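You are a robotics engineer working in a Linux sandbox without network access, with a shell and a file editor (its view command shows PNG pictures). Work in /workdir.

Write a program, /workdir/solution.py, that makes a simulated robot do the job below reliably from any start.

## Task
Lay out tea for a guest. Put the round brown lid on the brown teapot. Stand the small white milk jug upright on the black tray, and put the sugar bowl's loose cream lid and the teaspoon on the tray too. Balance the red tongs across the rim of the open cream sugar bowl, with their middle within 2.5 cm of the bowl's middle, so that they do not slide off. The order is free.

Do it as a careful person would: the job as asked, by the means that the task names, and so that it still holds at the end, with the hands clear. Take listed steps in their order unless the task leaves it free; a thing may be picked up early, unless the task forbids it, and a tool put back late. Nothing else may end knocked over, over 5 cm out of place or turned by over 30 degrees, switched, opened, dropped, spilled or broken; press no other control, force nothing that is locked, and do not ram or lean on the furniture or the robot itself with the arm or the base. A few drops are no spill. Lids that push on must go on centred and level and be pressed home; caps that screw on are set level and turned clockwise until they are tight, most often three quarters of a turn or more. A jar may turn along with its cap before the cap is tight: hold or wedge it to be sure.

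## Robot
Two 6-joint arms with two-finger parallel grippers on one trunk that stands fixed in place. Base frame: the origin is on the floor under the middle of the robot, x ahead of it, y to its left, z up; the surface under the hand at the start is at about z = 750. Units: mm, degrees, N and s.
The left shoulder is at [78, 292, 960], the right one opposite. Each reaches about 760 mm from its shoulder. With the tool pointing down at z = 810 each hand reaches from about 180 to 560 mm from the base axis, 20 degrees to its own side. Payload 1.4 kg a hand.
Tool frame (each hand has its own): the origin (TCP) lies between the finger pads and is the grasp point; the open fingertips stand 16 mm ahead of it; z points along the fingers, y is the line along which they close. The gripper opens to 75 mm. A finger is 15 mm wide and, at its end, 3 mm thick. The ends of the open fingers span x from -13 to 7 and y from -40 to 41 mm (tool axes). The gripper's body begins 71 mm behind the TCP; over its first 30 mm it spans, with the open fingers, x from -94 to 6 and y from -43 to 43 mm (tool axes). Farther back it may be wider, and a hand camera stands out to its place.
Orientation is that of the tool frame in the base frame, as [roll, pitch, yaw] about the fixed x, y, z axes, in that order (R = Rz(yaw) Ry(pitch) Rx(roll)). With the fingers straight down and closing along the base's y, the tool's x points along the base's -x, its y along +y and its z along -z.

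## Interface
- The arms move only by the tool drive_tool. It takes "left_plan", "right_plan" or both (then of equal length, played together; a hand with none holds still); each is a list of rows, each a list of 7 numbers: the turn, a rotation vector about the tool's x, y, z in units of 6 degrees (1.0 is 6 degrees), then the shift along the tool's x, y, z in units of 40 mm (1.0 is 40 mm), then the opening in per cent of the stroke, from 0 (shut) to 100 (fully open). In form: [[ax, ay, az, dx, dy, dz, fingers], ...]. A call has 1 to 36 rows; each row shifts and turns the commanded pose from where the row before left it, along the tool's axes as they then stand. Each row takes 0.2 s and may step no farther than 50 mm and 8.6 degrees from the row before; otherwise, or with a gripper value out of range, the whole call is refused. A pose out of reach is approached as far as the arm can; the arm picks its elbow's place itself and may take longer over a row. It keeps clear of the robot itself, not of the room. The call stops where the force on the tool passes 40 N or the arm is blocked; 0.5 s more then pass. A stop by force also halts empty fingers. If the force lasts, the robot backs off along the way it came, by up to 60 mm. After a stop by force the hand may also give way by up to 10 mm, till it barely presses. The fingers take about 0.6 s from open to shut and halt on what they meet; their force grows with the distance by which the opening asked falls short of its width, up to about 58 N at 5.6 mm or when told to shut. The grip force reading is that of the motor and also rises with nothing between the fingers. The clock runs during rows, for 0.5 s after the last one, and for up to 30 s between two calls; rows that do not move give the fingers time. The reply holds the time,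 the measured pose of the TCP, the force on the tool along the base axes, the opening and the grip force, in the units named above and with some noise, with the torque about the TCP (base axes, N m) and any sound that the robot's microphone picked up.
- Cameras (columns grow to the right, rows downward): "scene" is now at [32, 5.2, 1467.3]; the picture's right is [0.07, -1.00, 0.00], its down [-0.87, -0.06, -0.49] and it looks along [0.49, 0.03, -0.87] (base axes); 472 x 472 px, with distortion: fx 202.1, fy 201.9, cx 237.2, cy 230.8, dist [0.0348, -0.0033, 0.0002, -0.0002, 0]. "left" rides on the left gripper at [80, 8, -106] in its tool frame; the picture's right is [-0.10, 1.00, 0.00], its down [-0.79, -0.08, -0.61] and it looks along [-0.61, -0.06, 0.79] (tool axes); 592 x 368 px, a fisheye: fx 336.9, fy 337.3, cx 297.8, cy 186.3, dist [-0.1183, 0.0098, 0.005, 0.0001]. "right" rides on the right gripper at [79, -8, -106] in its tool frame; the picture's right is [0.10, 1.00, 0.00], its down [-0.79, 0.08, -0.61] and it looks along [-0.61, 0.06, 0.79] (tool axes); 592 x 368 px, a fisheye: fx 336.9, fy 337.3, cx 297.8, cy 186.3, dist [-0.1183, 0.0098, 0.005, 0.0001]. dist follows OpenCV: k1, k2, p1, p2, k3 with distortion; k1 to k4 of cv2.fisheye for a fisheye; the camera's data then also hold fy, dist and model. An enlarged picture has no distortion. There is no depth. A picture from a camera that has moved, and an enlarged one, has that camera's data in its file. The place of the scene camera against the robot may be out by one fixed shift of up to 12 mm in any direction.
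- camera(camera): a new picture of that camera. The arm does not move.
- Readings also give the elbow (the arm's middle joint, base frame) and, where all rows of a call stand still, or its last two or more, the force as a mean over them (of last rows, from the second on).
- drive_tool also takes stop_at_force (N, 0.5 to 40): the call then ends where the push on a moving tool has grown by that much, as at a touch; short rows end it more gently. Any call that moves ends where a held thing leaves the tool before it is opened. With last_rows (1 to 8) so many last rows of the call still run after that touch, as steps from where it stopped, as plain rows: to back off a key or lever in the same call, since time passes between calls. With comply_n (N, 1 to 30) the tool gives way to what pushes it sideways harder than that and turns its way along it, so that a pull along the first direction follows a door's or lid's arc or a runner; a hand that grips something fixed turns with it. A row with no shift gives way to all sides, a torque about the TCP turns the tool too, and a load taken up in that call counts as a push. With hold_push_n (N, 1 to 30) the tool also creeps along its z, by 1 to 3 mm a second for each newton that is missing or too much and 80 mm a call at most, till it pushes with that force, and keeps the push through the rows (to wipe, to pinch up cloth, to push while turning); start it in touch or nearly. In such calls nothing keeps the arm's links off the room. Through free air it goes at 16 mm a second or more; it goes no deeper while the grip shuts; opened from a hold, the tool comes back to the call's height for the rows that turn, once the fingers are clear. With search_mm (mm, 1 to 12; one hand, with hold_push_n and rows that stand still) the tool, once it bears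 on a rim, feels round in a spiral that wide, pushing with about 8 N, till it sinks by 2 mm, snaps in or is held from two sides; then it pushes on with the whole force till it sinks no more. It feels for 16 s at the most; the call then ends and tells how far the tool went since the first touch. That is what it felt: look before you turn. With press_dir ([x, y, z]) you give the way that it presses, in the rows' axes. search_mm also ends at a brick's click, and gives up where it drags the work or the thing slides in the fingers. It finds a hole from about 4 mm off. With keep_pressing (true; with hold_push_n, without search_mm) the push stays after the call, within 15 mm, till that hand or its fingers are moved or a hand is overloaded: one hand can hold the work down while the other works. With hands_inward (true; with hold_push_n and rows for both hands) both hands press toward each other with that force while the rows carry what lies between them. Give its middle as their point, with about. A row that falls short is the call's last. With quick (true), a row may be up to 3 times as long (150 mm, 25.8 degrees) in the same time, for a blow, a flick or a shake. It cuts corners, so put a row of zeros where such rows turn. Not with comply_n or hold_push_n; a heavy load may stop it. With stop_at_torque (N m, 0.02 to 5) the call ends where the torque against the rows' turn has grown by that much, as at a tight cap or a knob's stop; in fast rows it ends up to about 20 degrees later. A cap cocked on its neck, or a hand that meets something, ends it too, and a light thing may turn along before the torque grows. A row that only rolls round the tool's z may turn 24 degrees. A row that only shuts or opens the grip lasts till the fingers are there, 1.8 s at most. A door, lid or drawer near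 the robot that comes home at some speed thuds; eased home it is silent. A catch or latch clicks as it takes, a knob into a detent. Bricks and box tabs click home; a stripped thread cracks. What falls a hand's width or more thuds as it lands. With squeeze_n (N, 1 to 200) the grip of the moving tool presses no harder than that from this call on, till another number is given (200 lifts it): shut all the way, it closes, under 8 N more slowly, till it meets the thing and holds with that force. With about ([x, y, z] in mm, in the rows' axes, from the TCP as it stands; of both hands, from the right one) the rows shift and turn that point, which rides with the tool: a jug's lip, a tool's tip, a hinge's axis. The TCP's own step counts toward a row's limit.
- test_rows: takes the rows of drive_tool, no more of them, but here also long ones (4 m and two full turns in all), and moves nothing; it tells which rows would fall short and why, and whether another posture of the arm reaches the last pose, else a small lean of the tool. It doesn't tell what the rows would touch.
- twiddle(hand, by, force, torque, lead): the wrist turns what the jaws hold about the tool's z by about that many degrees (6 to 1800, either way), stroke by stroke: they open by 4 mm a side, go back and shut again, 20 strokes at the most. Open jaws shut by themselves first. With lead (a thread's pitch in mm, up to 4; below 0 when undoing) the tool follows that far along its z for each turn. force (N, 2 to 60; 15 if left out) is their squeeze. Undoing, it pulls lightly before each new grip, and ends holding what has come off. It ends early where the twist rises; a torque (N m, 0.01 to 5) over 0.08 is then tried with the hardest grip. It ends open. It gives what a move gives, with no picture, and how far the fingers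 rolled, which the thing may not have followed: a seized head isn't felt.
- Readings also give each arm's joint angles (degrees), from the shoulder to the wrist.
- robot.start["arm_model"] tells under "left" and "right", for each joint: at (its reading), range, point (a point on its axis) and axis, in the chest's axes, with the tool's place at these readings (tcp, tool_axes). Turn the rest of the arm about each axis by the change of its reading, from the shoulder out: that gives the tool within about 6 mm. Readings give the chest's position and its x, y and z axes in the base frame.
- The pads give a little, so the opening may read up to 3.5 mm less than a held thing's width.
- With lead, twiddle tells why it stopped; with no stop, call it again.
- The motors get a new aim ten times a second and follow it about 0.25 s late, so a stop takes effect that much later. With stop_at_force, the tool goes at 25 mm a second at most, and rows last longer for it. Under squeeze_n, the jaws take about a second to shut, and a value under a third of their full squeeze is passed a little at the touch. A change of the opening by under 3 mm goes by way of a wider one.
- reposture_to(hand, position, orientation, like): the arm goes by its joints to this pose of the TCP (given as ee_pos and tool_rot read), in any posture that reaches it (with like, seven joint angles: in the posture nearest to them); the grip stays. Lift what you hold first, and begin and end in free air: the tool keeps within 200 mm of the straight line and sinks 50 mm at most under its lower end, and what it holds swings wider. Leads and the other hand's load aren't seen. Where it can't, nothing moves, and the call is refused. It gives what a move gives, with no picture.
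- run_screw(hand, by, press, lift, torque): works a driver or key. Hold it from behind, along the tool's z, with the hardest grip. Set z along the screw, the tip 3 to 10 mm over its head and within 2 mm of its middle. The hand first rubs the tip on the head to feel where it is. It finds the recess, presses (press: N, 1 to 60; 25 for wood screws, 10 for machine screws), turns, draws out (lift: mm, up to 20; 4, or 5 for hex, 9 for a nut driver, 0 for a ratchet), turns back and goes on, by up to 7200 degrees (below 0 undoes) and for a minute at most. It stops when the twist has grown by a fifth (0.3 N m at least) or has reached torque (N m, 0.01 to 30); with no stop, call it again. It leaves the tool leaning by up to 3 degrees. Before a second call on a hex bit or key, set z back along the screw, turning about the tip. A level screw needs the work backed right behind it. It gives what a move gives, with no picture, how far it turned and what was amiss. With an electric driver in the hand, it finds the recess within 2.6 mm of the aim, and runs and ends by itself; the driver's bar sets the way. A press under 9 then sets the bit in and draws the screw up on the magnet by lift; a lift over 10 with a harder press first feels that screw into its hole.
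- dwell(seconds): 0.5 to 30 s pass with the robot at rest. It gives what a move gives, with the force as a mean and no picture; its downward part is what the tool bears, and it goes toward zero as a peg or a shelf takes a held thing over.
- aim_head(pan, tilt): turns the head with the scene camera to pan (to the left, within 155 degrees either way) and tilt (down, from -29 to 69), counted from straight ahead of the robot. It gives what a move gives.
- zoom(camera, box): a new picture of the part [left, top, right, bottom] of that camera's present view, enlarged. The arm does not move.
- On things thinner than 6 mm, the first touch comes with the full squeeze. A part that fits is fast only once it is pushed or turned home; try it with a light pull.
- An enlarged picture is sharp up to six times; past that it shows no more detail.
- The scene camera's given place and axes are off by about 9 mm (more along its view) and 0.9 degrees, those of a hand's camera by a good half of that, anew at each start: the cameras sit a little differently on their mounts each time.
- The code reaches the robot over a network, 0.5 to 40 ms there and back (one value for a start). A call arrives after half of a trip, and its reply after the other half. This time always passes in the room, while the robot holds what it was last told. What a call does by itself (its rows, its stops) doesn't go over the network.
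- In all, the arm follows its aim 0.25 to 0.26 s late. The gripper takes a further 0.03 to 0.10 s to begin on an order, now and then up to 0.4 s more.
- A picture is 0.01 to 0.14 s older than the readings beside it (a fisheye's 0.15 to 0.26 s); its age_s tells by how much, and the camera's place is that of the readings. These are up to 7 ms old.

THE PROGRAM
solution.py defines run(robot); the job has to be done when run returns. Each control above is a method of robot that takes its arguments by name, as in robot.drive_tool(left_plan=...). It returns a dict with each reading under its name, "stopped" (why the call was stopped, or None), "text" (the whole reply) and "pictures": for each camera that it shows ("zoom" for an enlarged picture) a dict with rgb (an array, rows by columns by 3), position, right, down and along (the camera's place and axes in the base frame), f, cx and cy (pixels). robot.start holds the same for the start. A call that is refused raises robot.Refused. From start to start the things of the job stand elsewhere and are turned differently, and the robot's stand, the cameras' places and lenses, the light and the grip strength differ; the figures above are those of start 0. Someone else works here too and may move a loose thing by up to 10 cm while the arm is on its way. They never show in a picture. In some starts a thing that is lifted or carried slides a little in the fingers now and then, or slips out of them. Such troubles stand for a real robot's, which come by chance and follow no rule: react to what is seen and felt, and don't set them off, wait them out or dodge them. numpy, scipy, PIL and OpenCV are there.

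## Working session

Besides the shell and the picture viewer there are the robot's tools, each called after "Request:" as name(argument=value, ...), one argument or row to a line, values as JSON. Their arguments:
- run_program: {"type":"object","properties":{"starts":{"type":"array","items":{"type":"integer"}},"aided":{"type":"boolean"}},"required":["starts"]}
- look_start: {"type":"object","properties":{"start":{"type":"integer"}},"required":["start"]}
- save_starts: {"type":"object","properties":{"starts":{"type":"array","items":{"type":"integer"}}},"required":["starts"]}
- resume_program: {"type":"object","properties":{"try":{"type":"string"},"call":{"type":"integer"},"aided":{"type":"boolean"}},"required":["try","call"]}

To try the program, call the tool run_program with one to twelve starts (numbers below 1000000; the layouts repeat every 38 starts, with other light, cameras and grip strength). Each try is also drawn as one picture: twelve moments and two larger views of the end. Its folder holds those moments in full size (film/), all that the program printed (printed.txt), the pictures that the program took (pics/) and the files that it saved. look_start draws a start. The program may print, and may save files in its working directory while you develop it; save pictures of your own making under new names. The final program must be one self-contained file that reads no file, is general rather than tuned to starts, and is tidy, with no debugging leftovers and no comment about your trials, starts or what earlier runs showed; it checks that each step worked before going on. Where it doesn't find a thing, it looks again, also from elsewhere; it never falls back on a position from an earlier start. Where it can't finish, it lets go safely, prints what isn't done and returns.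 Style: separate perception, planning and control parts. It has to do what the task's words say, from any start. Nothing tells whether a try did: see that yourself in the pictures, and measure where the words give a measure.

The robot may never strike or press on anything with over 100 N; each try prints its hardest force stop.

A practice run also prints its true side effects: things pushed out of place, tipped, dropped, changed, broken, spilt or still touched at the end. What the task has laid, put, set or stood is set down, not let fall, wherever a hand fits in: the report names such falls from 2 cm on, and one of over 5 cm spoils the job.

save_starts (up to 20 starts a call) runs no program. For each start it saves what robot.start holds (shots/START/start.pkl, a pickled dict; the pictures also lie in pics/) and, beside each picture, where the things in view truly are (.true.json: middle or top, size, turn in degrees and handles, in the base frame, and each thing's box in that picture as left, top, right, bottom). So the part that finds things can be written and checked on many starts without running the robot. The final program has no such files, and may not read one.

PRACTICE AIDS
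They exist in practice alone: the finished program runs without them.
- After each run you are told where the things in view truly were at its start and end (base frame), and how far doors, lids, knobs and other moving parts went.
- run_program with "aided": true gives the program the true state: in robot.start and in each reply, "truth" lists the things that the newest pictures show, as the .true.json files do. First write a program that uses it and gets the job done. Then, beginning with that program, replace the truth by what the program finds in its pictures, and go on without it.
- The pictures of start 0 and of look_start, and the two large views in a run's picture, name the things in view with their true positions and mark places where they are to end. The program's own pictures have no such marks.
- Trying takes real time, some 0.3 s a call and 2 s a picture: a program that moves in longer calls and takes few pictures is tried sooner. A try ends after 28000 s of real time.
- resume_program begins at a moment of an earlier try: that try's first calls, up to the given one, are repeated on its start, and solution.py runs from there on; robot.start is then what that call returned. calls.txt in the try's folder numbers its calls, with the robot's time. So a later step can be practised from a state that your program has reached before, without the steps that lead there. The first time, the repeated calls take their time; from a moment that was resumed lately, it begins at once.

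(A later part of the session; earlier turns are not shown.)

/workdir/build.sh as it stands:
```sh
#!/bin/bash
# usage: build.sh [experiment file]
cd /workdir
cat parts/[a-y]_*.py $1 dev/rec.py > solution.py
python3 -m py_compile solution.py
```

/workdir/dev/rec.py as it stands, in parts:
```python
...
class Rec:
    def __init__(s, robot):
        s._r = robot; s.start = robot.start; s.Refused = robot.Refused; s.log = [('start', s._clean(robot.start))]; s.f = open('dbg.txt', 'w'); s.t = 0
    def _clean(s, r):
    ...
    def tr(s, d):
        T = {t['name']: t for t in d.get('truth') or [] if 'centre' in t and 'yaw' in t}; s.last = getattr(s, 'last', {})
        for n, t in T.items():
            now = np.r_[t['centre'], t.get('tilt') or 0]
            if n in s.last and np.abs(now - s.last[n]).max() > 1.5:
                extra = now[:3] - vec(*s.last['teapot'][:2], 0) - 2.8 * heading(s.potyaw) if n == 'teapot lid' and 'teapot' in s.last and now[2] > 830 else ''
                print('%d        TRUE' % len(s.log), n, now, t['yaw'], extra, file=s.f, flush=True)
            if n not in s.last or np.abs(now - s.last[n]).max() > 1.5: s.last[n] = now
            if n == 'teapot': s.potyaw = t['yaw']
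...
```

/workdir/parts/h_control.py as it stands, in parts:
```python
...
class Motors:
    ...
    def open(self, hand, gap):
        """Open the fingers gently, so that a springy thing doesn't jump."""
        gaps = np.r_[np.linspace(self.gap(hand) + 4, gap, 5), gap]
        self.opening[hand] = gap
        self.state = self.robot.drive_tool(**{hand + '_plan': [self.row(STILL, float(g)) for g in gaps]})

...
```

```bash
cd /workdir && python3 - <<'E'
s=open('dev/rec.py').read()
s=s.replace("s.f = open('dbg.txt', 'w'); s.t = 0","s.f = open('dbg.txt', 'w'); s.t = 0; s.last = {}; s.potyaw = 0")
s=s.replace("; s.last = getattr(s, 'last', {})","")
open('dev/rec.py','w').write(s)
E
./build.sh && cat parts/g_plan.py
```

```text
# ======================================================================================
# Planning
# ======================================================================================

def post(radius, top):
    return (0, 0, 0, 0, radius, top)


# Each thing as upright solids: the ends (x, y) of a stroke, its radius and its top, in the thing's frame.
SHAPES = {
    TEAPOT: [post(59, 68), post(53, 81), post(47, 89), post(37, 94), (55, 0, 98, 0, 8, 89), (-55, 0, -101, 0, 11, 95)],
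    POT_LID: [post(36.5, 12), post(26, 19), post(10, 40)],
    BOWL_LID: [post(39.5, 12), post(26, 16), post(10, 36)],
    JUG: [post(37.5, 55), post(33, 72), post(31, 100), (36, 0, 71, 0, 7, 89), (-28, 0, -33, 0, 7, 100)],
    BOWL: [post(44.5, 50), post(40, 65)],
    TONGS: [(-86, 0, 77, 22, 8, 30), (-86, 0, 77, -22, 8, 30)],
    SPOON: [(-66, 0, 25, 0, 5, 13), (38, 0, 56, 0, 14, 14)],
    TRAY: [(-158, y, 158, y, 3, 22) for y in (-109, 109)] + [(x, -109, x, 109, 3, 22) for x in (-158, 158)],
}
ROBOT_BASE = np.array([(65, -460, 65, 460, 100, 905)], float)
PAD = vec(0, 0, 10)
HOVER = 45.0
JOINT_RANGE = np.array([(-110, 110), (-88, 118), (14, 175), (-88, 88), (-88, 88), (-118, 118)], float)


@dataclass(frozen=True)
class Grip:
    """How to take a thing: the point between the pads, the opening to come with, and the width when held."""
    point: tuple
    gap: float
    held: tuple
    best_pitch: float
    across: bool = False
    skews: tuple = (0,)
    slides: tuple = (0,)


GRIPS = {
    POT_LID: Grip((0, 0, 33), 50, (12, 22), 32),
    BOWL_LID: Grip((0, 0, 30), 50, (12, 22), 25),
    JUG: Grip((0, 0, 78), 75, (52, 68), 25),
    SPOON: Grip((-4, 0, 8), 36, (1, 11), 10, True, (-20, -10, 0, 10, 20), (-30, -15, 0, 14)),
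    TONGS: Grip((-12, 0, 14), 58, (8, 42), 10, True, (-8, 0, 8), (-12, 0, 12)),
}


def solids_of(name, pose, parts=slice(None)):
    shape = np.array(SHAPES[name], float)[parts]
    ends = [pose.apply(np.c_[shape[:, i:i + 2], 0 * shape[:, 0]])[:, :2] for i in (0, 2)]
    return np.c_[ends[0], ends[1], shape[:, 4], shape[:, 5] + pose.p[2]]


def obstacles(things, *left_out):
    return np.concatenate([ROBOT_BASE] + [solids_of(name, pose) for name, pose in things.items() if name not in left_out])


def beside_and_above(points, solids):
    """Level distance and height of points (..., n, 3) from each solid, as two (..., n, solids) arrays."""
    points, solids = points.astype(np.float32)[..., None], solids.astype(np.float32)
    x, y = points[..., 0, :] - solids[:, 0], points[..., 1, :] - solids[:, 1]
    dx, dy = solids[:, 2] - solids[:, 0], solids[:, 3] - solids[:, 1]
    share = np.clip((x * dx + y * dy) / (dx * dx + dy * dy + 1e-6), 0, 1)
    return np.sqrt((x - share * dx) ** 2 + (y - share * dy) ** 2) - solids[:, 4], points[..., 2, :] - solids[:, 5]


def clearance(points, solids):
    return np.maximum(*beside_and_above(points, solids)).min((-1, -2))


def block(xs, ys, zs):
    return np.stack(np.meshgrid(xs, ys, zs), -1).reshape(-1, 3).astype(float)


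def block4(*axes):
    return [a.ravel().astype(float) for a in np.meshgrid(*axes)]


def hand_points(gap):
    """Points on the fingers, the gripper's body and its camera, in tool axes."""
    fingers = np.r_[finger_points(gap, -1)[::2], finger_points(gap, 1)[::2]]
    return np.r_[fingers, block(np.linspace(-94, 6, 5), np.linspace(-45, 45, 5), [-70]),
                 block([-94, -44, 6], [-45, 45], [-100]), block([-76, -12], [-32, 32], [-135, -170]),
                 block([70, 88, 106], [-22, 0, 22], [-92, -128]), block([25, 48], [-15, 15], [-104])]


def underside(name):
    """Points round the lower outline of a thing, in its own frame."""
    points = []
    for x0, y0, x1, y1, radius, _ in SHAPES[name]:
        stroke = line((x0, y0, 0), (x1, y1, 0), 1 + int(np.hypot(x1 - x0, y1 - y0) / 18))
        points.append((stroke[:, None] + radius * ROUND[::6 if len(stroke) == 1 else 18]).reshape(-1, 3))
    return np.concatenate(points)


def placed(points, p, R):
    return np.einsum('...ij,nj->...ni', R, points) + p[..., None, :]


def strain(hand, p, R, reserve=5.0):
    """A cost that grows as poses near the limits of the arm, and is infinite within `reserve` mm or degrees of them."""
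    joints, spare = joints_for(hand, p, R)
    margin = np.minimum(joints - JOINT_RANGE[:, 0], JOINT_RANGE[:, 1] - joints).min(-1)
    cost = 3 * ramp(spare, 22, 4) + 3 * ramp(margin, 18, 6) + (joints[..., 4] / 45) ** 2 + (joints[..., 5] / 90) ** 2
    return np.where(np.minimum(spare, margin) > reserve, cost, np.inf)


def crowding(gaps):
    return np.where(gaps > 3, 12 * ramp(gaps, 24, 3) ** 2, np.inf)


def reach_costs(hand, p, R):
    """The strain of coming straight down to each pose."""
    return np.maximum(strain(hand, p, R), strain(hand, p + HOVER * UP, R))


def support_of(name, z):
    """The thing that bears another whose foot is at height z; None for the desk or the tray."""
    return {POT_LID: TEAPOT, TONGS: BOWL}.get(name) if z > DESK + 30 else None


def hand_costs(name, p, R, support, things, load=np.zeros((0, 3))):
    """The cost of the open hand's nearness to the desk and the things, with the points of its load."""
    body = hand_points(GRIPS[name].gap)
    upper = placed(body[body[:, 2] < -15], p, R)
    costs = crowding(clearance(placed(np.r_[body, load], p, R), obstacles(things, name, support)))
    costs += crowding(upper[:, body[body[:, 2] < -15, 2] < -30, 2].min(-1) - DESK)
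    return costs + crowding(clearance(upper, solids_of(support, things[support]))) if support in things else costs


def grasps(name, things):
    """All ways to take a thing as (cost, hand, tool pose), cheapest first."""
    grip, pose, found = GRIPS[name], things[name], []
    own_yaw, support = bearing(pose.R[:, 0]), support_of(name, pose.p[2])
    for hand in HANDS:
        if grip.across:
            skew, pitch, along, flip = block4(grip.skews, np.arange(-30, 61, 5), grip.slides, (0, 180))
            yaw, costs = own_yaw + flip + skew, (skew / 12) ** 2 + (along / 20) ** 2
        else:
            swing, pitch, along, costs = block4(np.arange(-90, 91, 10), np.arange(10, 66, 5), [0], [0])
            yaw = bearing(pose.p - SHOULDERS[hand]) + swing
        R = pointing(yaw, pitch)
        p = pose.apply(grip.point + along[:, None] * [1, 0, 0]) - R @ PAD
        costs = costs + ((pitch - grip.best_pitch) / 20) ** 2 + reach_costs(hand, p, R)
        if name == JUG:
            costs[np.abs(np.sin(np.radians(yaw - own_yaw))) > 0.8] = np.inf
        p, R, costs = (a[np.isfinite(costs)] for a in (p, R, costs))
        costs += hand_costs(name, p, R, support, things)
        if name == JUG:
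            costs += crowding(clearance(placed(hand_points(grip.held[1]), p, R), solids_of(JUG, pose, slice(3, 5))) + 2) / 2
        found += [(costs[i], hand, Pose(p[i], R[i])) for i in np.flatnonzero(np.isfinite(costs))]
    return sorted(found, key=lambda item: item[0])


def gripped(name, tool, pose):
    """Where a thing sits in the tool's axes once the fingers have centred it and turned a long one along them."""
    if GRIPS[name].across:
        pad, spin = tool.apply(PAD), yawed(wrap(2 * (bearing(tool.R[:, 1]) - 90 - bearing(pose.R[:, 0]))) / 2)
        pose = Pose(pad + spin @ (pose.p - pad), spin @ pose.R)
    held = tool.inverse() @ pose
    return held.shifted(vec(0, -held.apply(GRIPS[name].point)[1], 0))


def moved_along(grasp, name, old, new):
    """The same grasp for a thing that is at `new` instead of `old`."""
    point, spin = GRIPS[name].point, yawed(bearing(new.R[:, 0]) - bearing(old.R[:, 0]))
    return Pose(new.apply(point) + spin @ (grasp.p - old.apply(point)), spin @ grasp.R)


@dataclass
class Seats:
    """Places where a point of a thing may be set down, and what each costs."""
    places: np.ndarray
    costs: np.ndarray
    point: np.ndarray = field(default_factory=lambda: np.zeros(3))


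GOALS = {POT_LID: TEAPOT, BOWL_LID: TRAY, SPOON: TRAY, JUG: TRAY, TONGS: BOWL}
TRAY_PLACES = {JUG: vec(45, 0, 0), BOWL_LID: vec(-30, 110, 0), SPOON: vec(0, -120, 0)}
HANDY_PLACE = vec(420, 0, DESK)


def final_seats(name, things):
    goal = things[GOALS[name]]
    if name == POT_LID:
        return Seats(lid_on(goal).p[None], np.zeros(1))
    if name == TONGS:
        return Seats(goal.p[None] + TONGS_SEAT * UP, np.zeros(1), TONGS_MIDDLE)
    places = goal.apply(block(np.arange(-120, 121, 20), np.arange(-72, 73, 18), [TRAY_FLOOR - DESK]))
    return Seats(places, (span(places - goal.p - TRAY_PLACES[name]) / 90) ** 2)


def handy_seats(bare):
    """Places on the bare desk, best where both hands reach with ease."""
    return Seats(bare, (span(bare - HANDY_PLACE) / 70) ** 2)


def placings(name, hand, held, seats, things):
    """Ways to set down a thing that sits at `held` in the tool's axes, as (cost, its pose), cheapest first."""
    places, upright = seats.places, held.R.T
    swings = np.arange(-90, 91, 10.0 if len(places) == 1 else 22.5)
    yaws = bearing(places - SHOULDERS[hand])[:, None] + swings - bearing(upright[:, 1]) + 90
    R = Rotation.from_euler('z', yaws.reshape(-1, 1), degrees=True).as_matrix() @ upright
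    p = np.repeat(places, len(swings), 0) - R @ held.apply(seats.point)
    costs = np.repeat(seats.costs, len(swings)) + reach_costs(hand, p, R)
    order = np.argsort(costs)[:min(250, np.isfinite(costs).sum())]
    p, R, costs = p[order], R[order], costs[order]
    costs += hand_costs(name, p, R, support_of(name, places[0, 2]), things, held.apply(underside(name)))
    return [(costs[i], Pose(p[i], R[i]) @ held) for i in np.argsort(costs) if np.isfinite(costs[i])]


def sweep(hand, start, goal, bulge, count):
    """Poses from start to goal round the shoulder, bulging outward by so many mm; the wrist stays unwound."""
    ends = []
    for pose in (start, goal):
        arm, yaw = pose.p - SHOULDERS[hand], bearing(pose.R[:, 1]) - 90
        ends.append(np.r_[bearing(arm), span(arm), pose.p[2], wrap(yaw - bearing(arm))])
    share = np.linspace(0, 1, count)
    angle, radius, z, yaw = (ends[0] + share[:, None] * (ends[1] - ends[0])).T
    p = level(SHOULDERS[hand]) + (radius + bulge * np.sin(np.pi * share))[:, None] * heading(angle) + z[:, None] * UP
    first, last = (yawed(-end[0] - end[3]) @ pose.R for end, pose in zip(ends, (start, goal)))
    tilts = Rotation.from_rotvec(share[:, None] * rotvec_of(last @ first.T), degrees=True).as_matrix() @ first
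    return p, Rotation.from_euler('z', (angle + yaw)[:, None], degrees=True).as_matrix() @ tilts


def route(hand, start, goal, body, solids, margin):
    """The lowest way between two poses that keeps `margin` above everything: (cost, poses), or None."""
    best = None
    for bulge in (0, -50, 50, -110, -180):
        p, R = sweep(hand, start, goal, bulge, 25)
        beside, above = beside_and_above(placed(body, p, R), solids)
        leeway = np.minimum(span(p - start.p), span(p - goal.p))[:, None, None] / 2 + 4
        lift = np.where(beside < np.minimum(margin, leeway), margin - above, 0).max((1, 2)).clip(0)
        run = np.r_[0, np.cumsum(span(np.diff(p, axis=0)) + 2)]
        lift = (lift - np.maximum(np.abs(run - run[:, None]) - 15, 0)).max(1)
        p = p + lift[:, None] * UP
        cost = (run[-1] + np.trapezoid(lift, run) / 15) / 250
        if np.isfinite(strain(hand, p[1:], R[1:], 1.0)).all() and (best is None or cost < best[0]):
            best = cost, [Pose(*pose) for pose in zip(p, R)] + [goal]
    return best


@dataclass
class Move:
    """Take a thing with one hand at `grasp` and set it down on one of the seats."""
    cost: float
    name: str
    hand: str
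    grasp: Pose
    seats: Seats
    goal: Pose
    final: bool = True


LIFT = 28.0


def plan_carry(name, hand, start, held, seats, things):
    """The cheapest way to bring a held thing over a seat: (cost, the thing's pose there, tool poses), or None."""
    body = np.r_[hand_points(GRIPS[name].held[1]), held.apply(underside(name))]
    for cost, goal in placings(name, hand, held, seats, things)[:4]:
        if way := route(hand, start, (goal @ held.inverse()).shifted(LIFT * UP), body, obstacles(things, name), 20):
            return cost + way[0], goal, way[1]
    return None


def plan_move(name, seats, things, failed):
    """The cheapest move of a thing to one of the seats, or None; grasps like those of failed moves cost more."""
    def with_failures(cost, hand, grasp):
        return cost + 3 * sum(move.name == name and np.linalg.norm(rotvec_of(move.grasp.R.T @ grasp.R)) < 12
                              for move in failed), hand, grasp

    best, tried = None, set()
    for cost, hand, grasp in sorted((with_failures(*item) for item in grasps(name, things)), key=lambda item: item[0]):
        held = gripped(name, grasp, things[name])
        kind = (hand, round(grasp.R[2, 2], 2)) + (() if name in KNOBS else (round(held.R[1, 0] * 2), held.R[0, 0] > 0))
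        if best and cost + 1.5 > best.cost:
            break
        if kind not in tried and (carry := plan_carry(name, hand, grasp.shifted(LIFT * UP), held, seats, things)):
            if not best or cost + carry[0] < best.cost:
                best = Move(cost + carry[0], name, hand, grasp, seats, carry[1])
        tried.add(kind)
    return best


def choose_move(todo, things, bare, failed):
    """The first easy move, or else the easiest; a thing that can't well go straight to its goal is first put handy."""
    moves = []
    for name in todo:
        if move := plan_move(name, final_seats(name, things), things, failed):
            moves.append(move)
            if move.cost < 9:
                return move
    for name in todo:
        if move := len(bare) and plan_move(name, handy_seats(bare), things, failed):
            if then := plan_move(name, final_seats(name, things), {**things, name: move.goal}, failed):
                moves.append(replace(move, cost=max(move.cost, then.cost) + 3, final=False))
    return min(moves, key=lambda move: move.cost, default=None)


def is_done(name, things):
    """Whether a thing is where the job wants it."""
    if name not in things or GOALS[name] not in things:
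        return False
    pose, goal = things[name], things[GOALS[name]]
    if GOALS[name] == TRAY:
        return on_tray(goal, pose.apply(underside(name) * (0.8 if name == SPOON else 0.6)))
    middle = pose.apply(TONGS_MIDDLE) if name == TONGS else pose.p
    return bool(support_of(name, pose.p[2])) and span(middle - goal.p) < 16


def first_look_pose(name, hand, grasp, things):
    """A pose over a grasp from which to check the thing; a little farther back where there is room, to see more."""
    over = grasp.shifted((HOVER + 10 * (name == JUG)) * UP)
    back = over.shifted(-30 * ramp(grasp.R[2, 0], -0.3, -0.6) * unit(level(grasp.R[:, 2])))
    room = clearance(back.apply(hand_points(GRIPS[name].gap)), obstacles(things)) > 22
    return back if room and np.isfinite(strain(hand, back.p, back.R)) else over


def look_pose(hand, mount, style, things):
    """The pose of a style (pitch, swing, height) from which a hand's camera has most rims in clear view."""
    pitch, swing, z = style
    rims = np.array([rim_centre(name, pose) for name, pose in things.items()])
    best = None
    for angle in np.arange(-45, 56, 5.0) * (1 if hand == 'right' else -1):
        for radius in range(300, 561, 20):
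            pose = Pose(level(SHOULDERS[hand]) + radius * heading(angle) + z * UP, pointing(angle + swing, pitch))
            seen = (pose @ mount).local(rims)
            distance = np.linalg.norm(seen, axis=1)
            u, v = np.degrees(np.arctan2(seen[:, :2].T, seen[:, 2]))
            clear = np.maximum(ramp(v, 2, -6), ramp(np.abs(u), 14, 6) * ramp(v, 20, 12))
            score = (clear * ramp(v, -32, -22) * ramp(np.abs(u), 52, 40) * ramp(distance, 600, 300)).sum()
            score -= 0.2 * strain(hand, pose.p, pose.R)
            if best is None or score > best[0]:
                best = score, pose
    return best[1]
```

```bash
cd /workdir && cat parts/c_rims.py parts/e_scene.py
```

```text
# ---- Round things are found and measured by their outlines ----

TEAPOT, POT_LID, JUG, BOWL_LID, BOWL, TONGS, SPOON, TRAY = (
    'teapot', 'teapot lid', 'milk jug', 'sugar bowl lid', 'sugar bowl', 'tongs', 'teaspoon', 'tray')


@dataclass(frozen=True)
class Ring:
    """The outer (side 1) or inner (side -1) outline of a ring-shaped bead; `layer` is higher inside it."""
    radius: float
    tube: float
    height: float
    side: int = 1
    layer: str = 'light'


RIMS = {
    POT_LID: (Ring(33.9, 2.5, 7.8, 1, 'red'),),
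    BOWL_LID: (Ring(36.8, 2.3, 7.9),),
    TEAPOT: (Ring(33.7, 1.4, 92.1, -1, 'dark'),),
    BOWL: (Ring(37.2, 1.7, 63.3, -1, 'dark'), Ring(37.0, 1.7, 63.3)),
    JUG: (Ring(29.8, 1.4, 98.6, -1, 'dark'), Ring(29.3, 1.4, 98.6)),
}
KNOBS = {POT_LID: (Ring(3.3, 6.0, 34.0),), BOWL_LID: (Ring(3.8, 5.7, 30.3),)}
# Heights and radii of each round thing's flank.
FLANKS = {
    POT_LID: ((10.5, 13, 16, 18.5, 20), (34.6, 29.7, 23.4, 15, 7)),
    BOWL_LID: ((10, 12, 14, 16, 17), (38, 32, 24, 15, 7)),
    TEAPOT: ((8, 18, 30, 42, 54, 66, 76, 84, 88), (41.9, 48.3, 55.1, 58.3, 58.3, 55.4, 52, 47.3, 42.5)),
    BOWL: ((8, 18, 28, 38, 48, 59), (35, 41.2, 44.4, 43.9, 41.4, 39.3)),
    JUG: ((8, 20, 32, 44, 56, 68, 80, 94), (31.5, 35, 37.5, 36.8, 34.2, 31.3, 29.6, 30)),
}
ROUND = heading(np.arange(0.0, 360.0, 5.0))


def unit(v):
    return v / (np.linalg.norm(v, axis=-1, keepdims=True) + 1e-9)


def ring_contour(ring, eye):
    """Where sight lines from an eye graze a ring, and the normals there; all in the thing's frame."""
    around = ROUND if ring.radius > 10 else ROUND[::3]
    circle = ring.radius * around + ring.height * UP
    sight = circle - eye
    normals = unit(np.abs(sight[:, 2:]) * around - np.sign(sight[:, 2:]) * (sight * around).sum(1, keepdims=True) * UP)
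    return circle + ring.side * ring.tube * normals, normals


def flank_contour(flank, eye):
    profile = CubicSpline(*flank)
    z = np.linspace(flank[0][0], flank[0][-1], 26)
    radius, slope = profile(z), profile(z, 1)
    cosine = (radius - slope * (z - eye[2])) / span(eye)
    grazed = np.tile(np.abs(cosine) < 1, 2)
    angle = np.degrees(np.arccos(np.clip(cosine, -1, 1)))
    around = heading(bearing(eye) + np.r_[angle, -angle])[grazed]
    z, radius, slope = (np.tile(a, 2)[grazed, None] for a in (z, radius, slope))
    return radius * around + z * UP, unit(around - slope * UP)


def hidden_by(name, pose, eye, points, margin):
    """Which points a round thing's body, grown by `margin`, hides from an eye."""
    (heights, radii), rim = FLANKS[name], RIMS[name][0]
    if name in KNOBS:
        heights, radii = (0, 6, 6.5, *heights, 40), (32, 32, rim.radius + rim.tube, *radii, 7)
    probes = pose.local(points + np.arange(2, 130, 1.5)[:, None, None] * unit(eye - points))
    outside = np.maximum(np.maximum(heights[0] - probes[..., 2], probes[..., 2] - heights[-1]),
                         span(probes) - np.interp(probes[..., 2], heights, radii))
    return outside.min(0) < margin


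def contours(view, name, pose, close, before=()):
    """A round thing's outlines as (layer, points, normals) in its own frame.

    From afar these are its rims. From close by they are all its outlines that neither the thing itself nor the
    (name, pose) pairs in `before` hide, and they may be lighter or darker than their background.
    """
    eye = pose.local(view.pose.p)
    if not close:
        return [(ring.layer, *ring_contour(ring, eye)) for ring in RIMS[name]]
    parts = [ring_contour(ring, eye) for ring in RIMS[name] + KNOBS.get(name, ())] + [flank_contour(FLANKS[name], eye)]
    points, normals = map(np.concatenate, zip(*parts))
    hidden = hidden_by(name, pose, view.pose.p, pose.apply(points), -1.0)
    for other in before:
        hidden |= hidden_by(*other, view.pose.p, pose.apply(points), 1.5)
    return [('colour', points[~hidden], normals[~hidden])]


def drawn(view, pose, points, normals):
    """The pixels of contour points and their normals in the picture."""
    pixels = view.project(pose.apply(points))
    return pixels, unit(view.project(pose.apply(points + 0.1 * normals)) - pixels)


def outline(view, ring, pose):
    return drawn(view, pose, *ring_contour(ring, pose.local(view.pose.p)))


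def trace(view, layer, pixels, normals, reach):
    """The offsets along their normals of the steps in the picture near some pixels; NaN where there is none."""
    steps = np.arange(-reach - 1, reach + 1.01, 0.5)
    probes = pixels[:, None] + steps[None, :, None] * normals[:, None]
    along = normals[:, None, ::-1] * [1, -1]
    sideways = (-1.5, 0, 1.5) if layer == 'colour' else (0,)
    profile = np.mean([sample(view.layer(layer), probes + side * along) for side in sideways], 0)
    fall = profile[:, :-2] - profile[:, 2:]
    if layer == 'colour':
        fall = np.sqrt((fall**2).mean(-1) + 4 * fall.var(-1))
    best = np.argmax(fall * np.exp(-0.5 * (steps[1:-1] / reach) ** 2), 1)
    rows, inner = np.arange(len(fall)), np.clip(best, 1, fall.shape[1] - 2)
    before, peak, after = fall[rows, inner - 1], fall[rows, inner], fall[rows, inner + 1]
    fine = np.clip(0.5 * (before - after) / np.minimum(before - 2 * peak + after, -1e-6), -1, 1)
    good = view.shows(probes).all(1) & (best == inner) & (peak > 0.015)
    return np.where(good, steps[1:-1][inner] + 0.5 * fine, np.nan)


@dataclass
class Sighting:
    """A round thing as measured in one view, and the share of its outlines that the picture bears out."""
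    pose: Pose
    support: float


def fit_round(view, name, guess, rise=0.0, lean=0.0, close=False, before=()):
    """Fit a round thing's pose to its outlines; `rise` (mm) and `lean` (degrees) say how far those may differ."""
    pivot = RIMS[name][0].height * UP
    spread = vec(20.0, 20.0, max(rise, 0.01), max(lean, 0.01), max(lean, 0.01))

    def posed(x):
        x = x * spread
        R = guess.R @ turn([x[3], x[4], 0.0])
        return Pose(guess.apply(pivot + x[:3]) - R @ pivot, R)

    def gaps(x):
        return ((view.project(posed(x).apply(points)) - found) * across).sum(1)

    x = np.zeros(5)
    for reach in (5, 3, 2):
        traced = []
        for layer, points, normals in contours(view, name, posed(x), close, before):
            pixels, across = drawn(view, posed(x), points, normals)
            traced.append((points, across, pixels + trace(view, layer, pixels, across, reach)[:, None] * across))
        points, across, found = map(np.concatenate, zip(*traced))
        count, good = len(points), np.isfinite(found[:, 0])
        points, across, found = points[good], across[good], found[good]
        for _ in range(4):
            miss = gaps(x)
            slope = np.stack([gaps(x + 0.01 * e) - miss for e in np.eye(5)], 1) / 0.01
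            weight = 2 / (1 + (miss / (0.3 * reach)) ** 2)
            x -= np.linalg.solve(slope.T * weight @ slope + np.eye(5), slope.T @ (weight * miss) + x)
    return Sighting(posed(x), (np.abs(gaps(x)) < 0.9).sum() / count)


def edge_weights(view, pose, points, normals):
    """What an image of edge directions holds where its edges run along an outline."""
    x, y = drawn(view, pose, points, normals)[1].T
    return np.c_[x * x - y * y, 2 * x * y]


def weighted_mean(view, image, points, weights):
    """The mean of an image times weights over points (..., n, 3); it counts for less where few are in view."""
    pixels = view.project(points)
    shown = view.shows(pixels)
    values = (sample(image, pixels).reshape(*shown.shape, -1) * weights).sum(-1)
    return (values * shown).sum(-1) / np.maximum(shown.sum(-1), 0.6 * len(weights))


def agreement(view, name, pose, before=(), shifts=np.zeros((1, 3)), spread=0.5):
    """How well a close view's edges run along a round thing's outlines, up to 1, for each shift of the thing."""
    _, points, normals = contours(view, name, pose, True, before)[0]
    return weighted_mean(view, blur(view.layer('edges'), spread), pose.apply(points) + shifts[:, None],
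                         edge_weights(view, pose, points, normals))


def sight_close(view, name, guess, reach, rise=4.0, lean=0.5, before=()):
    """The best sighting of a round thing within `reach` mm of a guess in a hand view."""
    steps = np.arange(-reach, reach + 0.1, 2.0)
    shifts = block(steps, steps, np.arange(-1.5 * rise, 1.5 * rise + 0.1, 2))
    votes = agreement(view, name, guess, before, shifts, 2.0) - 0.016 * (shifts[:, 2] / max(rise, 1)) ** 2
    found = []
    for _ in range(3):
        shift = shifts[votes.argmax()]
        votes[np.linalg.norm(shifts - shift, axis=1) < 7] = -1
        pose = fit_round(view, name, guess.shifted(shift), rise, lean, True, before).pose
        found.append(Sighting(pose, agreement(view, name, pose, before)[0]))
    return max(found, key=lambda seen: seen.support)


def slopes(view, layer):
    """Directions in which a layer falls, as two images of at most unit length."""
    key = 'slopes ' + layer
    if key not in view.layers:
        dy, dx = np.gradient(blur(view.layer(layer), 1.2))
        length = np.hypot(dx, dy) + 0.012
        view.layers[key] = np.stack([-dx, -dy]) / length * view.valid
    return view.layers[key]


def rim_votes(view, name, pose, reach=None):
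    """How well the rim fits, from -1 to 1, when shifted by whole pixels; the middle is the unshifted rim.

    With no `reach` the result is as large as the picture and holds the fit of a rim centred on each pixel.
    """
    votes = 0.0
    for ring in RIMS[name]:
        pixels, normals = outline(view, ring, pose)
        middle = np.round(view.project(pose.apply(ring.height * UP))).astype(int)
        offsets = np.clip(np.round(pixels).astype(int) - middle, -300, 300)
        half = np.abs(offsets).max()
        for image, weights in zip(slopes(view, ring.layer), normals.T):
            kernel = np.zeros((2 * half + 1,) * 2, np.float32)
            np.add.at(kernel, (offsets[:, 1] + half, offsets[:, 0] + half), weights / len(ROUND) / len(RIMS[name]))
            if reach is None:
                votes = votes + cv2.filter2D(image, -1, kernel, borderType=cv2.BORDER_CONSTANT)
            else:
                size = 2 * (reach + half) + 1
                shift = np.float32([[1, 0, reach + half - middle[0]], [0, 1, reach + half - middle[1]]])
                votes = votes + cv2.matchTemplate(cv2.warpAffine(image, shift, (size, size)), kernel, cv2.TM_CCORR)
    return votes


def peaks(image, count, apart):
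    """The pixels of the highest values, at least `apart` pixels from each other."""
    image, found = image.copy(), []
    for _ in range(count):
        pixel = cv2.minMaxLoc(image)[3]
        found.append(vec(*pixel))
        cv2.circle(image, pixel, apart, -9.0, -1)
    return found


def standing(x, y, z=DESK, yaw=0.0):
    return Pose(vec(x, y, z), yawed(yaw))


def disc_colour(view, pose, height, inner, outer):
    """Median light, red and blue over a ring-shaped patch of a thing."""
    points = pose.apply(np.linspace(inner, outer, 6)[:, None, None] * ROUND[::2] + height * UP)
    return vec(*[np.nanmedian(np.r_[view.values(name, points).ravel(), 0]) for name in ('light', 'red', 'blue')])


# Lowest and highest light, red and blue inside each rim.
RIM_COLOURS = {
    POT_LID: ((-1.25, 0.23, -1.0), (-0.3, 0.5, -0.45)),
    BOWL_LID: ((0.05, -0.15, 0.02), (0.8, 0.03, 0.25)),
    TEAPOT: ((-3.0, 0.1, -1.2), (-1.6, 0.9, -0.1)),
    BOWL: ((-1.1, -0.12, -0.2), (0.0, 0.08, 0.3)),
    JUG: ((-1.2, -0.12, 0.04), (-0.1, 0.04, 0.35)),
}


def has_colour(view, name, pose, height):
    lowest, highest = RIM_COLOURS[name]
    colour = disc_colour(view, pose, height, 8, RIMS[name][0].radius - 7)
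    return np.all(colour > lowest) and np.all(colour < highest)


def find_round(plan, name):
    """The likeliest pose of a round thing on the desk anywhere in a plan view, or None."""
    height = RIMS[name][0].height
    votes = rim_votes(plan, name, standing(*plan.pose.p[:2]))
    best, best_score = None, 0.38
    for pixel in peaks(votes, 12, 20):
        pose = standing(*plan.at_height(pixel, DESK + height)[0, :2])
        if has_colour(plan, name, pose, height):
            pose = fit_round(plan, name, pose).pose
            score = agreement(plan, name, pose, spread=1.0)[0]
            if score > best_score:
                best, best_score = standing(*pose.p[:2]), score
    return best


# ---- The whole desk ----

POT_LID_SEAT = 84.0
TONGS_SEAT = 59.0
# The middle of the tongs in their own frame, and the height at which each flat thing shows best.
TONGS_MIDDLE = vec(-3, 4, 0)
SEEN_AT = {JUG: 98.6, BOWL_LID: 8.0, POT_LID: 8.0, SPOON: 8.0, TONGS: 17.0}


def on_tray(tray, points, margin=0.0):
    return bool(np.all(np.abs(tray.local(points)[..., :2]) < TRAY_HALF - 4 - margin))


def at_level(view, name, pose, z):
    """The pose of a thing seen at `pose` if it truly stands at height z."""
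    x, y, _ = view.at_height(view.project(pose.apply(SEEN_AT[name] * UP)), z + SEEN_AT[name])[0]
    return Pose(vec(x, y, z), pose.R)


def lid_on(teapot):
    return standing(*teapot.p + POT_LID_SEAT * UP)


def still_at(plan, name, guess, reach=12, before=()):
    """The pose of a round thing that a plan view shows near a guess, or None."""
    seen = guess and sight_close(plan, name, guess, reach, 0.0, 0.0, before)
    return standing(*seen.pose.p) if seen and seen.support > 0.55 else None


def find_teapot(plan, known):
    """The teapot's pose and whether its lid is on it; the pose is None if it isn't found."""
    if pose := find_round(plan, TEAPOT):
        return pose, False
    blobs = [standing(*plan.at_height(pixel, DESK + 55)[0, :2]) for pixel in peaks(blur(plan.layer('brown'), 25), 2, 90)]
    for guess in [known] * bool(known) + blobs:
        pose = still_at(plan, TEAPOT, guess, 20, [(POT_LID, lid_on(guess))])
        if pose and has_colour(plan, POT_LID, lid_on(pose), 8):
            return pose, True
    return None, False


def find_spoon(plan, things, known, doubts):
    """The likeliest spoon: it has like ground on both sides, and no close look has shown its place empty."""
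    others = obstacles(things, TRAY)
    best, best_score = None, 0.45
    for pose, score in STENCILS[SPOON].search(plan, DESK, np.arange(0, 360, 5.0), count=8):
        ground = [np.nan_to_num(plan.values('light', pose.apply(line((-60, y, 0), (10, y, 0), 15)))) for y in (-10, 10)]
        score -= 0.3 * min(abs(np.median(ground[0] - ground[1])), 1)
        score += 0.1 * bool(known and span(pose.p - known.p) < 25)
        score -= 0.2 * sum(span(pose.p - place) < 25 for place in doubts)
        if score > best_score and clearance(pose.apply(np.r_[SPOON_HANDLE, SPOON_BOWL]), others) > -6:
            best, best_score = pose, score
    dbg('  spoon', best_score)
    return best


def find_tongs(plan, things):
    pose, score = STENCILS[TONGS].search(plan, DESK, np.arange(0, 360, 7.5))[0]
    if score < 0.35:
        return None
    raised = at_level(plan, TONGS, pose, DESK + TONGS_SEAT)
    if BOWL in things and span(raised.p - things[BOWL].p) < 55:
        pose, score = STENCILS[TONGS].refine(plan, raised, 12, 5)
    dbg('  tongs', score)
    return pose


def read_desk(plan, known, doubts=()):
    """The poses of all things of the job that a plan view shows; `known` tells where they last were."""
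    things, plain = {}, plan.without('scarlet')
    tray, score = STENCILS[TRAY].search(plan, DESK, np.arange(0, 180, 4.0), shrink=4)[0]
    if score > 0.55:
        things[TRAY] = tray
    for name in (BOWL, JUG, BOWL_LID):
        things[name] = still_at(plain, name, known.get(name)) or find_round(plain, name)
    things[TEAPOT], covered = find_teapot(plan, known.get(TEAPOT))
    things[POT_LID] = lid_on(things[TEAPOT]) if covered else find_round(plan, POT_LID)
    things = {name: pose for name, pose in things.items() if pose}
    for name, yaw_of in ((TEAPOT, yaw_of_teapot), (JUG, yaw_of_jug)):
        if name in things:
            things[name] = standing(*things[name].p, yaw_of(plan, things[name].p))
    if tongs := find_tongs(plan, things):
        things[TONGS] = tongs
    if spoon := find_spoon(plan, things, known.get(SPOON), doubts):
        things[SPOON] = spoon
    for name in SEEN_AT.keys() & things.keys():
        if TRAY in things and things[name].p[2] < TRAY_FLOOR and on_tray(tray, things[name].p):
            things[name] = at_level(plan, name, things[name], TRAY_FLOOR)
    return things


def bare_places(plan):
    """Places on the near part of the desk round which a plan view shows nothing but the desk."""
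    places = block(np.arange(300, 541, 30), np.arange(-150, 301, 30), [DESK])
    patch = np.r_[25 * ROUND[::6], 50 * ROUND[::3], 75 * ROUND[::2]] + places[:, None]
    odd = sum(np.abs(plan.values(layer, patch)) > limit for layer, limit in (('light', 0.6), ('red', 0.12), ('blue', 0.2)))
    return places[(odd > 0).mean(1) < 0.05]


# ---- Close looks ----

def locate(view, name, guess, reach, before=()):
    """The pose of a standing thing within about `reach` mm of a guess in a hand view, or None."""
    if name in RIMS:
        perched = name == POT_LID and guess.p[2] > DESK + 40
        seen = sight_close(view.without('scarlet'), name, guess, reach, 4.0, 8.0 if perched else 0.5, before)
        dbg('  locate', name, seen.support, seen.pose.p - guess.p, seen.pose.R[:2, 2])
        return seen.pose if seen.support > 0.45 else None
    x, y, z = guess.p
    plan = plan_view([view], view.pose.p, (x - 130, x + 130), (y - 130, y + 130), z=z + SEEN_AT[name])
    plan.valid = cv2.erode(plan.valid.astype(np.uint8), np.ones((5, 5))) > 0
    pose, score = STENCILS[name].refine(plan, guess, reach, reach / 2)
    dbg('  locate', name, score, pose.p - guess.p, wrap(bearing(pose.R[:, 0]) - bearing(guess.R[:, 0])))
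    return pose if score > 0.5 else None


def dark_around(view, place, before):
    """Whether a hand view shows the black tray round a place, as far as the things in `before` leave it in sight."""
    points = place + np.concatenate([radius * ROUND[::3] for radius in (15, 30, 42)])
    for other in before:
        points = points[~hidden_by(*other, view.pose.p, points, 4.0)]
    pixels = view.project(points)
    brightness = blur(view.rgb.mean(2), 2)
    seen = sample(brightness, pixels)[view.shows(pixels)] if len(points) else []
    dbg('  tray', len(seen), np.percentile(seen, [20, 50, 80]) if len(seen) else '', np.percentile(brightness[view.valid], [50, 90, 98]))
    return len(seen) < 8 or np.mean(seen < 0.35 * np.percentile(brightness[view.valid], 98)) > 0.6
```

Request:
run_program(
  starts=[1,2,4],
  aided=true,
)

```text
start 1: the program ran to its end; ended at 259 s after 233 calls; force stops 0; side effects: none; picture: runs/015_start1/film.png
truly, at the start (base frame, mm): teapot lid middle [594.0, 215.0, 770.0], turned 63.0 degrees; teapot middle [636.0, 390.0, 797.0], turned -94.0 degrees; milk jug middle [571.0, -52.0, 800.0], turned 175.0 degrees; tea tray top [410.0, -270.0, 755.0], turned -90.0 degrees; sugar bowl lid middle [530.0, 67.0, 768.0], turned -153.0 degrees; teaspoon middle [325.0, -16.0, 757.0], turned -54.0 degrees; tongs middle [451.0, 282.0, 765.0], turned -90.0 degrees; sugar bowl middle [295.0, 130.0, 782.0], turned 0.0 degrees; leather tray middle [410.0, -270.0, 761.0], turned -90.0 degrees; top desk drawer middle [459.0, 80.0, 613.0], slid to 0.0 (shut 0.0, open 360.0); mobile phone middle [613.0, 579.0, 755.0], turned -84.0 degrees
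truly, at the end (base frame, mm): teapot lid middle [636.0, 389.0, 854.0], turned 80.0 degrees; teapot middle [636.0, 390.0, 797.0], turned -94.0 degrees; milk jug middle [434.0, -265.0, 805.0], turned 175.0 degrees; tea tray top [410.0, -270.0, 755.0], turned -90.0 degrees; sugar bowl lid middle [373.0, -192.0, 773.0], turned 175.0 degrees; teaspoon middle [412.0, -369.0, 762.0], turned -169.0 degrees; tongs middle [302.0, 130.0, 824.0], turned -43.0 degrees; sugar bowl middle [294.0, 130.0, 782.0], turned 2.0 degrees; leather tray middle [410.0, -270.0, 761.0], turned -90.0 degrees; tea bag middle [547.0, -510.0, 760.0]
truly, parts that move: top desk drawer slides from 0 (shut) to 360 (open) mm: 0 at the start, 0 to 0 on the way, 0 at the end; kettle lid turns from 0 (shut) to 80 (open) degrees: 0 at the start, 0 to 0 on the way, 0 at the end; kettle switch turns from 0 (shut) to 14 (open) degrees: 0 at the start, 0 to 0 on the way, 0 at the end; desk light switch rocker turns from -7 (shut) to 7 (open) degrees: 7 at the start, 7 to 7 on the way, 7 at the end; kettle lid button slides from 0 (shut) to 3 (open) mm: -0 at the start, -0 to -0 on the way, -0 at the end; earbud case lid turns from 0 (shut) to 100 (open) degrees: -0 at the start, -0 to -0 on the way, -0 at the end; middle desk drawer slides from 0 (shut) to 360 (open) mm: 0 at the start, 0 to 0 on the way, 0 at the end
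Tea is laid out.

start 2: the program ran to its end; ended at 348 s after 327 calls; force stops 0; side effects: none; picture: runs/015_start2/film.png
truly, at the start (base frame, mm): teapot lid middle [569.0, 174.0, 770.0], turned 92.0 degrees; teapot middle [537.0, 357.0, 797.0], turned -48.0 degrees; milk jug middle [558.0, -60.0, 800.0], turned 0.0 degrees; tea tray top [410.0, -270.0, 755.0], turned -90.0 degrees; sugar bowl lid middle [576.0, 59.0, 768.0], turned -18.0 degrees; teaspoon middle [377.0, -30.0, 757.0], turned 147.0 degrees; tongs middle [325.0, 305.0, 765.0], turned -90.0 degrees; sugar bowl middle [364.0, 96.0, 782.0], turned 119.0 degrees; leather tray middle [410.0, -270.0, 761.0], turned -90.0 degrees; top desk drawer middle [459.0, 80.0, 613.0], slid to 0.0 (shut 0.0, open 360.0)
truly, at the end (base frame, mm): teapot lid middle [542.0, 356.0, 854.0], turned 112.0 degrees; teapot middle [538.0, 357.0, 797.0], turned -48.0 degrees; milk jug middle [436.0, -288.0, 805.0], turned -5.0 degrees; tea tray top [410.0, -270.0, 755.0], turned -90.0 degrees; sugar bowl lid middle [376.0, -188.0, 773.0], turned -70.0 degrees; teaspoon middle [414.0, -368.0, 762.0], turned -171.0 degrees; tongs middle [354.0, 96.0, 824.0], turned 146.0 degrees; sugar bowl middle [364.0, 96.0, 782.0], turned 119.0 degrees; leather tray middle [410.0, -270.0, 761.0], turned -90.0 degrees; tea bag middle [547.0, -510.0, 760.0]
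truly, parts that move: top desk drawer slides from 0 (shut) to 360 (open) mm: 0 at the start, 0 to 0 on the way, 0 at the end; kettle lid turns from 0 (shut) to 80 (open) degrees: 0 at the start, 0 to 0 on the way, 0 at the end; kettle switch turns from 0 (shut) to 14 (open) degrees: 0 at the start, 0 to 0 on the way, 0 at the end; desk light switch rocker turns from -7 (shut) to 7 (open) degrees: 7 at the start, 7 to 7 on the way, 7 at the end; kettle lid button slides from 0 (shut) to 3 (open) mm: -0 at the start, -0 to -0 on the way, -0 at the end; earbud case lid turns from 0 (shut) to 100 (open) degrees: -0 at the start, -0 to -0 on the way, -0 at the end; middle desk drawer slides from 0 (shut) to 360 (open) mm: 0 at the start, 0 to 0 on the way, 0 at the end
Moving the sugar bowl lid: something is in its place.
Tea is laid out.

start 4: the program ran to its end; ended at 258 s after 242 calls; force stops 0; side effects: none; picture: runs/015_start4/film.png
truly, at the start (base frame, mm): teapot lid middle [543.0, 207.0, 770.0], turned -59.0 degrees; teapot middle [584.0, 436.0, 797.0], turned -60.0 degrees; milk jug middle [558.0, -10.0, 800.0], turned 0.0 degrees; tea tray top [377.0, -231.0, 755.0], turned -92.0 degrees; sugar bowl lid middle [579.0, 92.0, 768.0], turned -21.0 degrees; teaspoon middle [397.0, 38.0, 757.0], turned 168.0 degrees; tongs middle [384.0, 453.0, 765.0], turned -90.0 degrees; sugar bowl middle [327.0, 227.0, 782.0], turned -96.0 degrees; leather tray middle [377.0, -231.0, 761.0], turned -92.0 degrees; top desk drawer middle [459.0, 130.0, 613.0], slid to 0.0 (shut 0.0, open 360.0)
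truly, at the end (base frame, mm): teapot lid middle [585.0, 434.0, 854.0], turned -32.0 degrees; teapot middle [584.0, 436.0, 797.0], turned -60.0 degrees; milk jug middle [394.0, -248.0, 805.0], turned -2.0 degrees; tea tray top [377.0, -231.0, 755.0], turned -92.0 degrees; sugar bowl lid middle [341.0, -155.0, 773.0], turned -55.0 degrees; teaspoon middle [375.0, -326.0, 762.0], turned 175.0 degrees; tongs middle [323.0, 224.0, 824.0], turned 165.0 degrees; sugar bowl middle [333.0, 227.0, 782.0], turned -100.0 degrees; leather tray middle [377.0, -231.0, 761.0], turned -92.0 degrees; tea bag middle [547.0, -460.0, 760.0]
truly, parts that move: top desk drawer slides from 0 (shut) to 360 (open) mm: 0 at the start, 0 to 0 on the way, 0 at the end; kettle lid turns from 0 (shut) to 80 (open) degrees: 0 at the start, 0 to 0 on the way, 0 at the end; kettle switch turns from 0 (shut) to 14 (open) degrees: 0 at the start, 0 to 0 on the way, 0 at the end; kettle lid button slides from 0 (shut) to 3 (open) mm: -0 at the start, -0 to -0 on the way, -0 at the end; desk light switch rocker turns from -7 (shut) to 7 (open) degrees: 7 at the start, 7 to 7 on the way, 7 at the end; earbud case lid turns from 0 (shut) to 100 (open) degrees: -0 at the start, -0 to -0 on the way, -0 at the end; middle desk drawer slides from 0 (shut) to 360 (open) mm: 0 at the start, 0 to 0 on the way, 0 at the end
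Tea is laid out.
```

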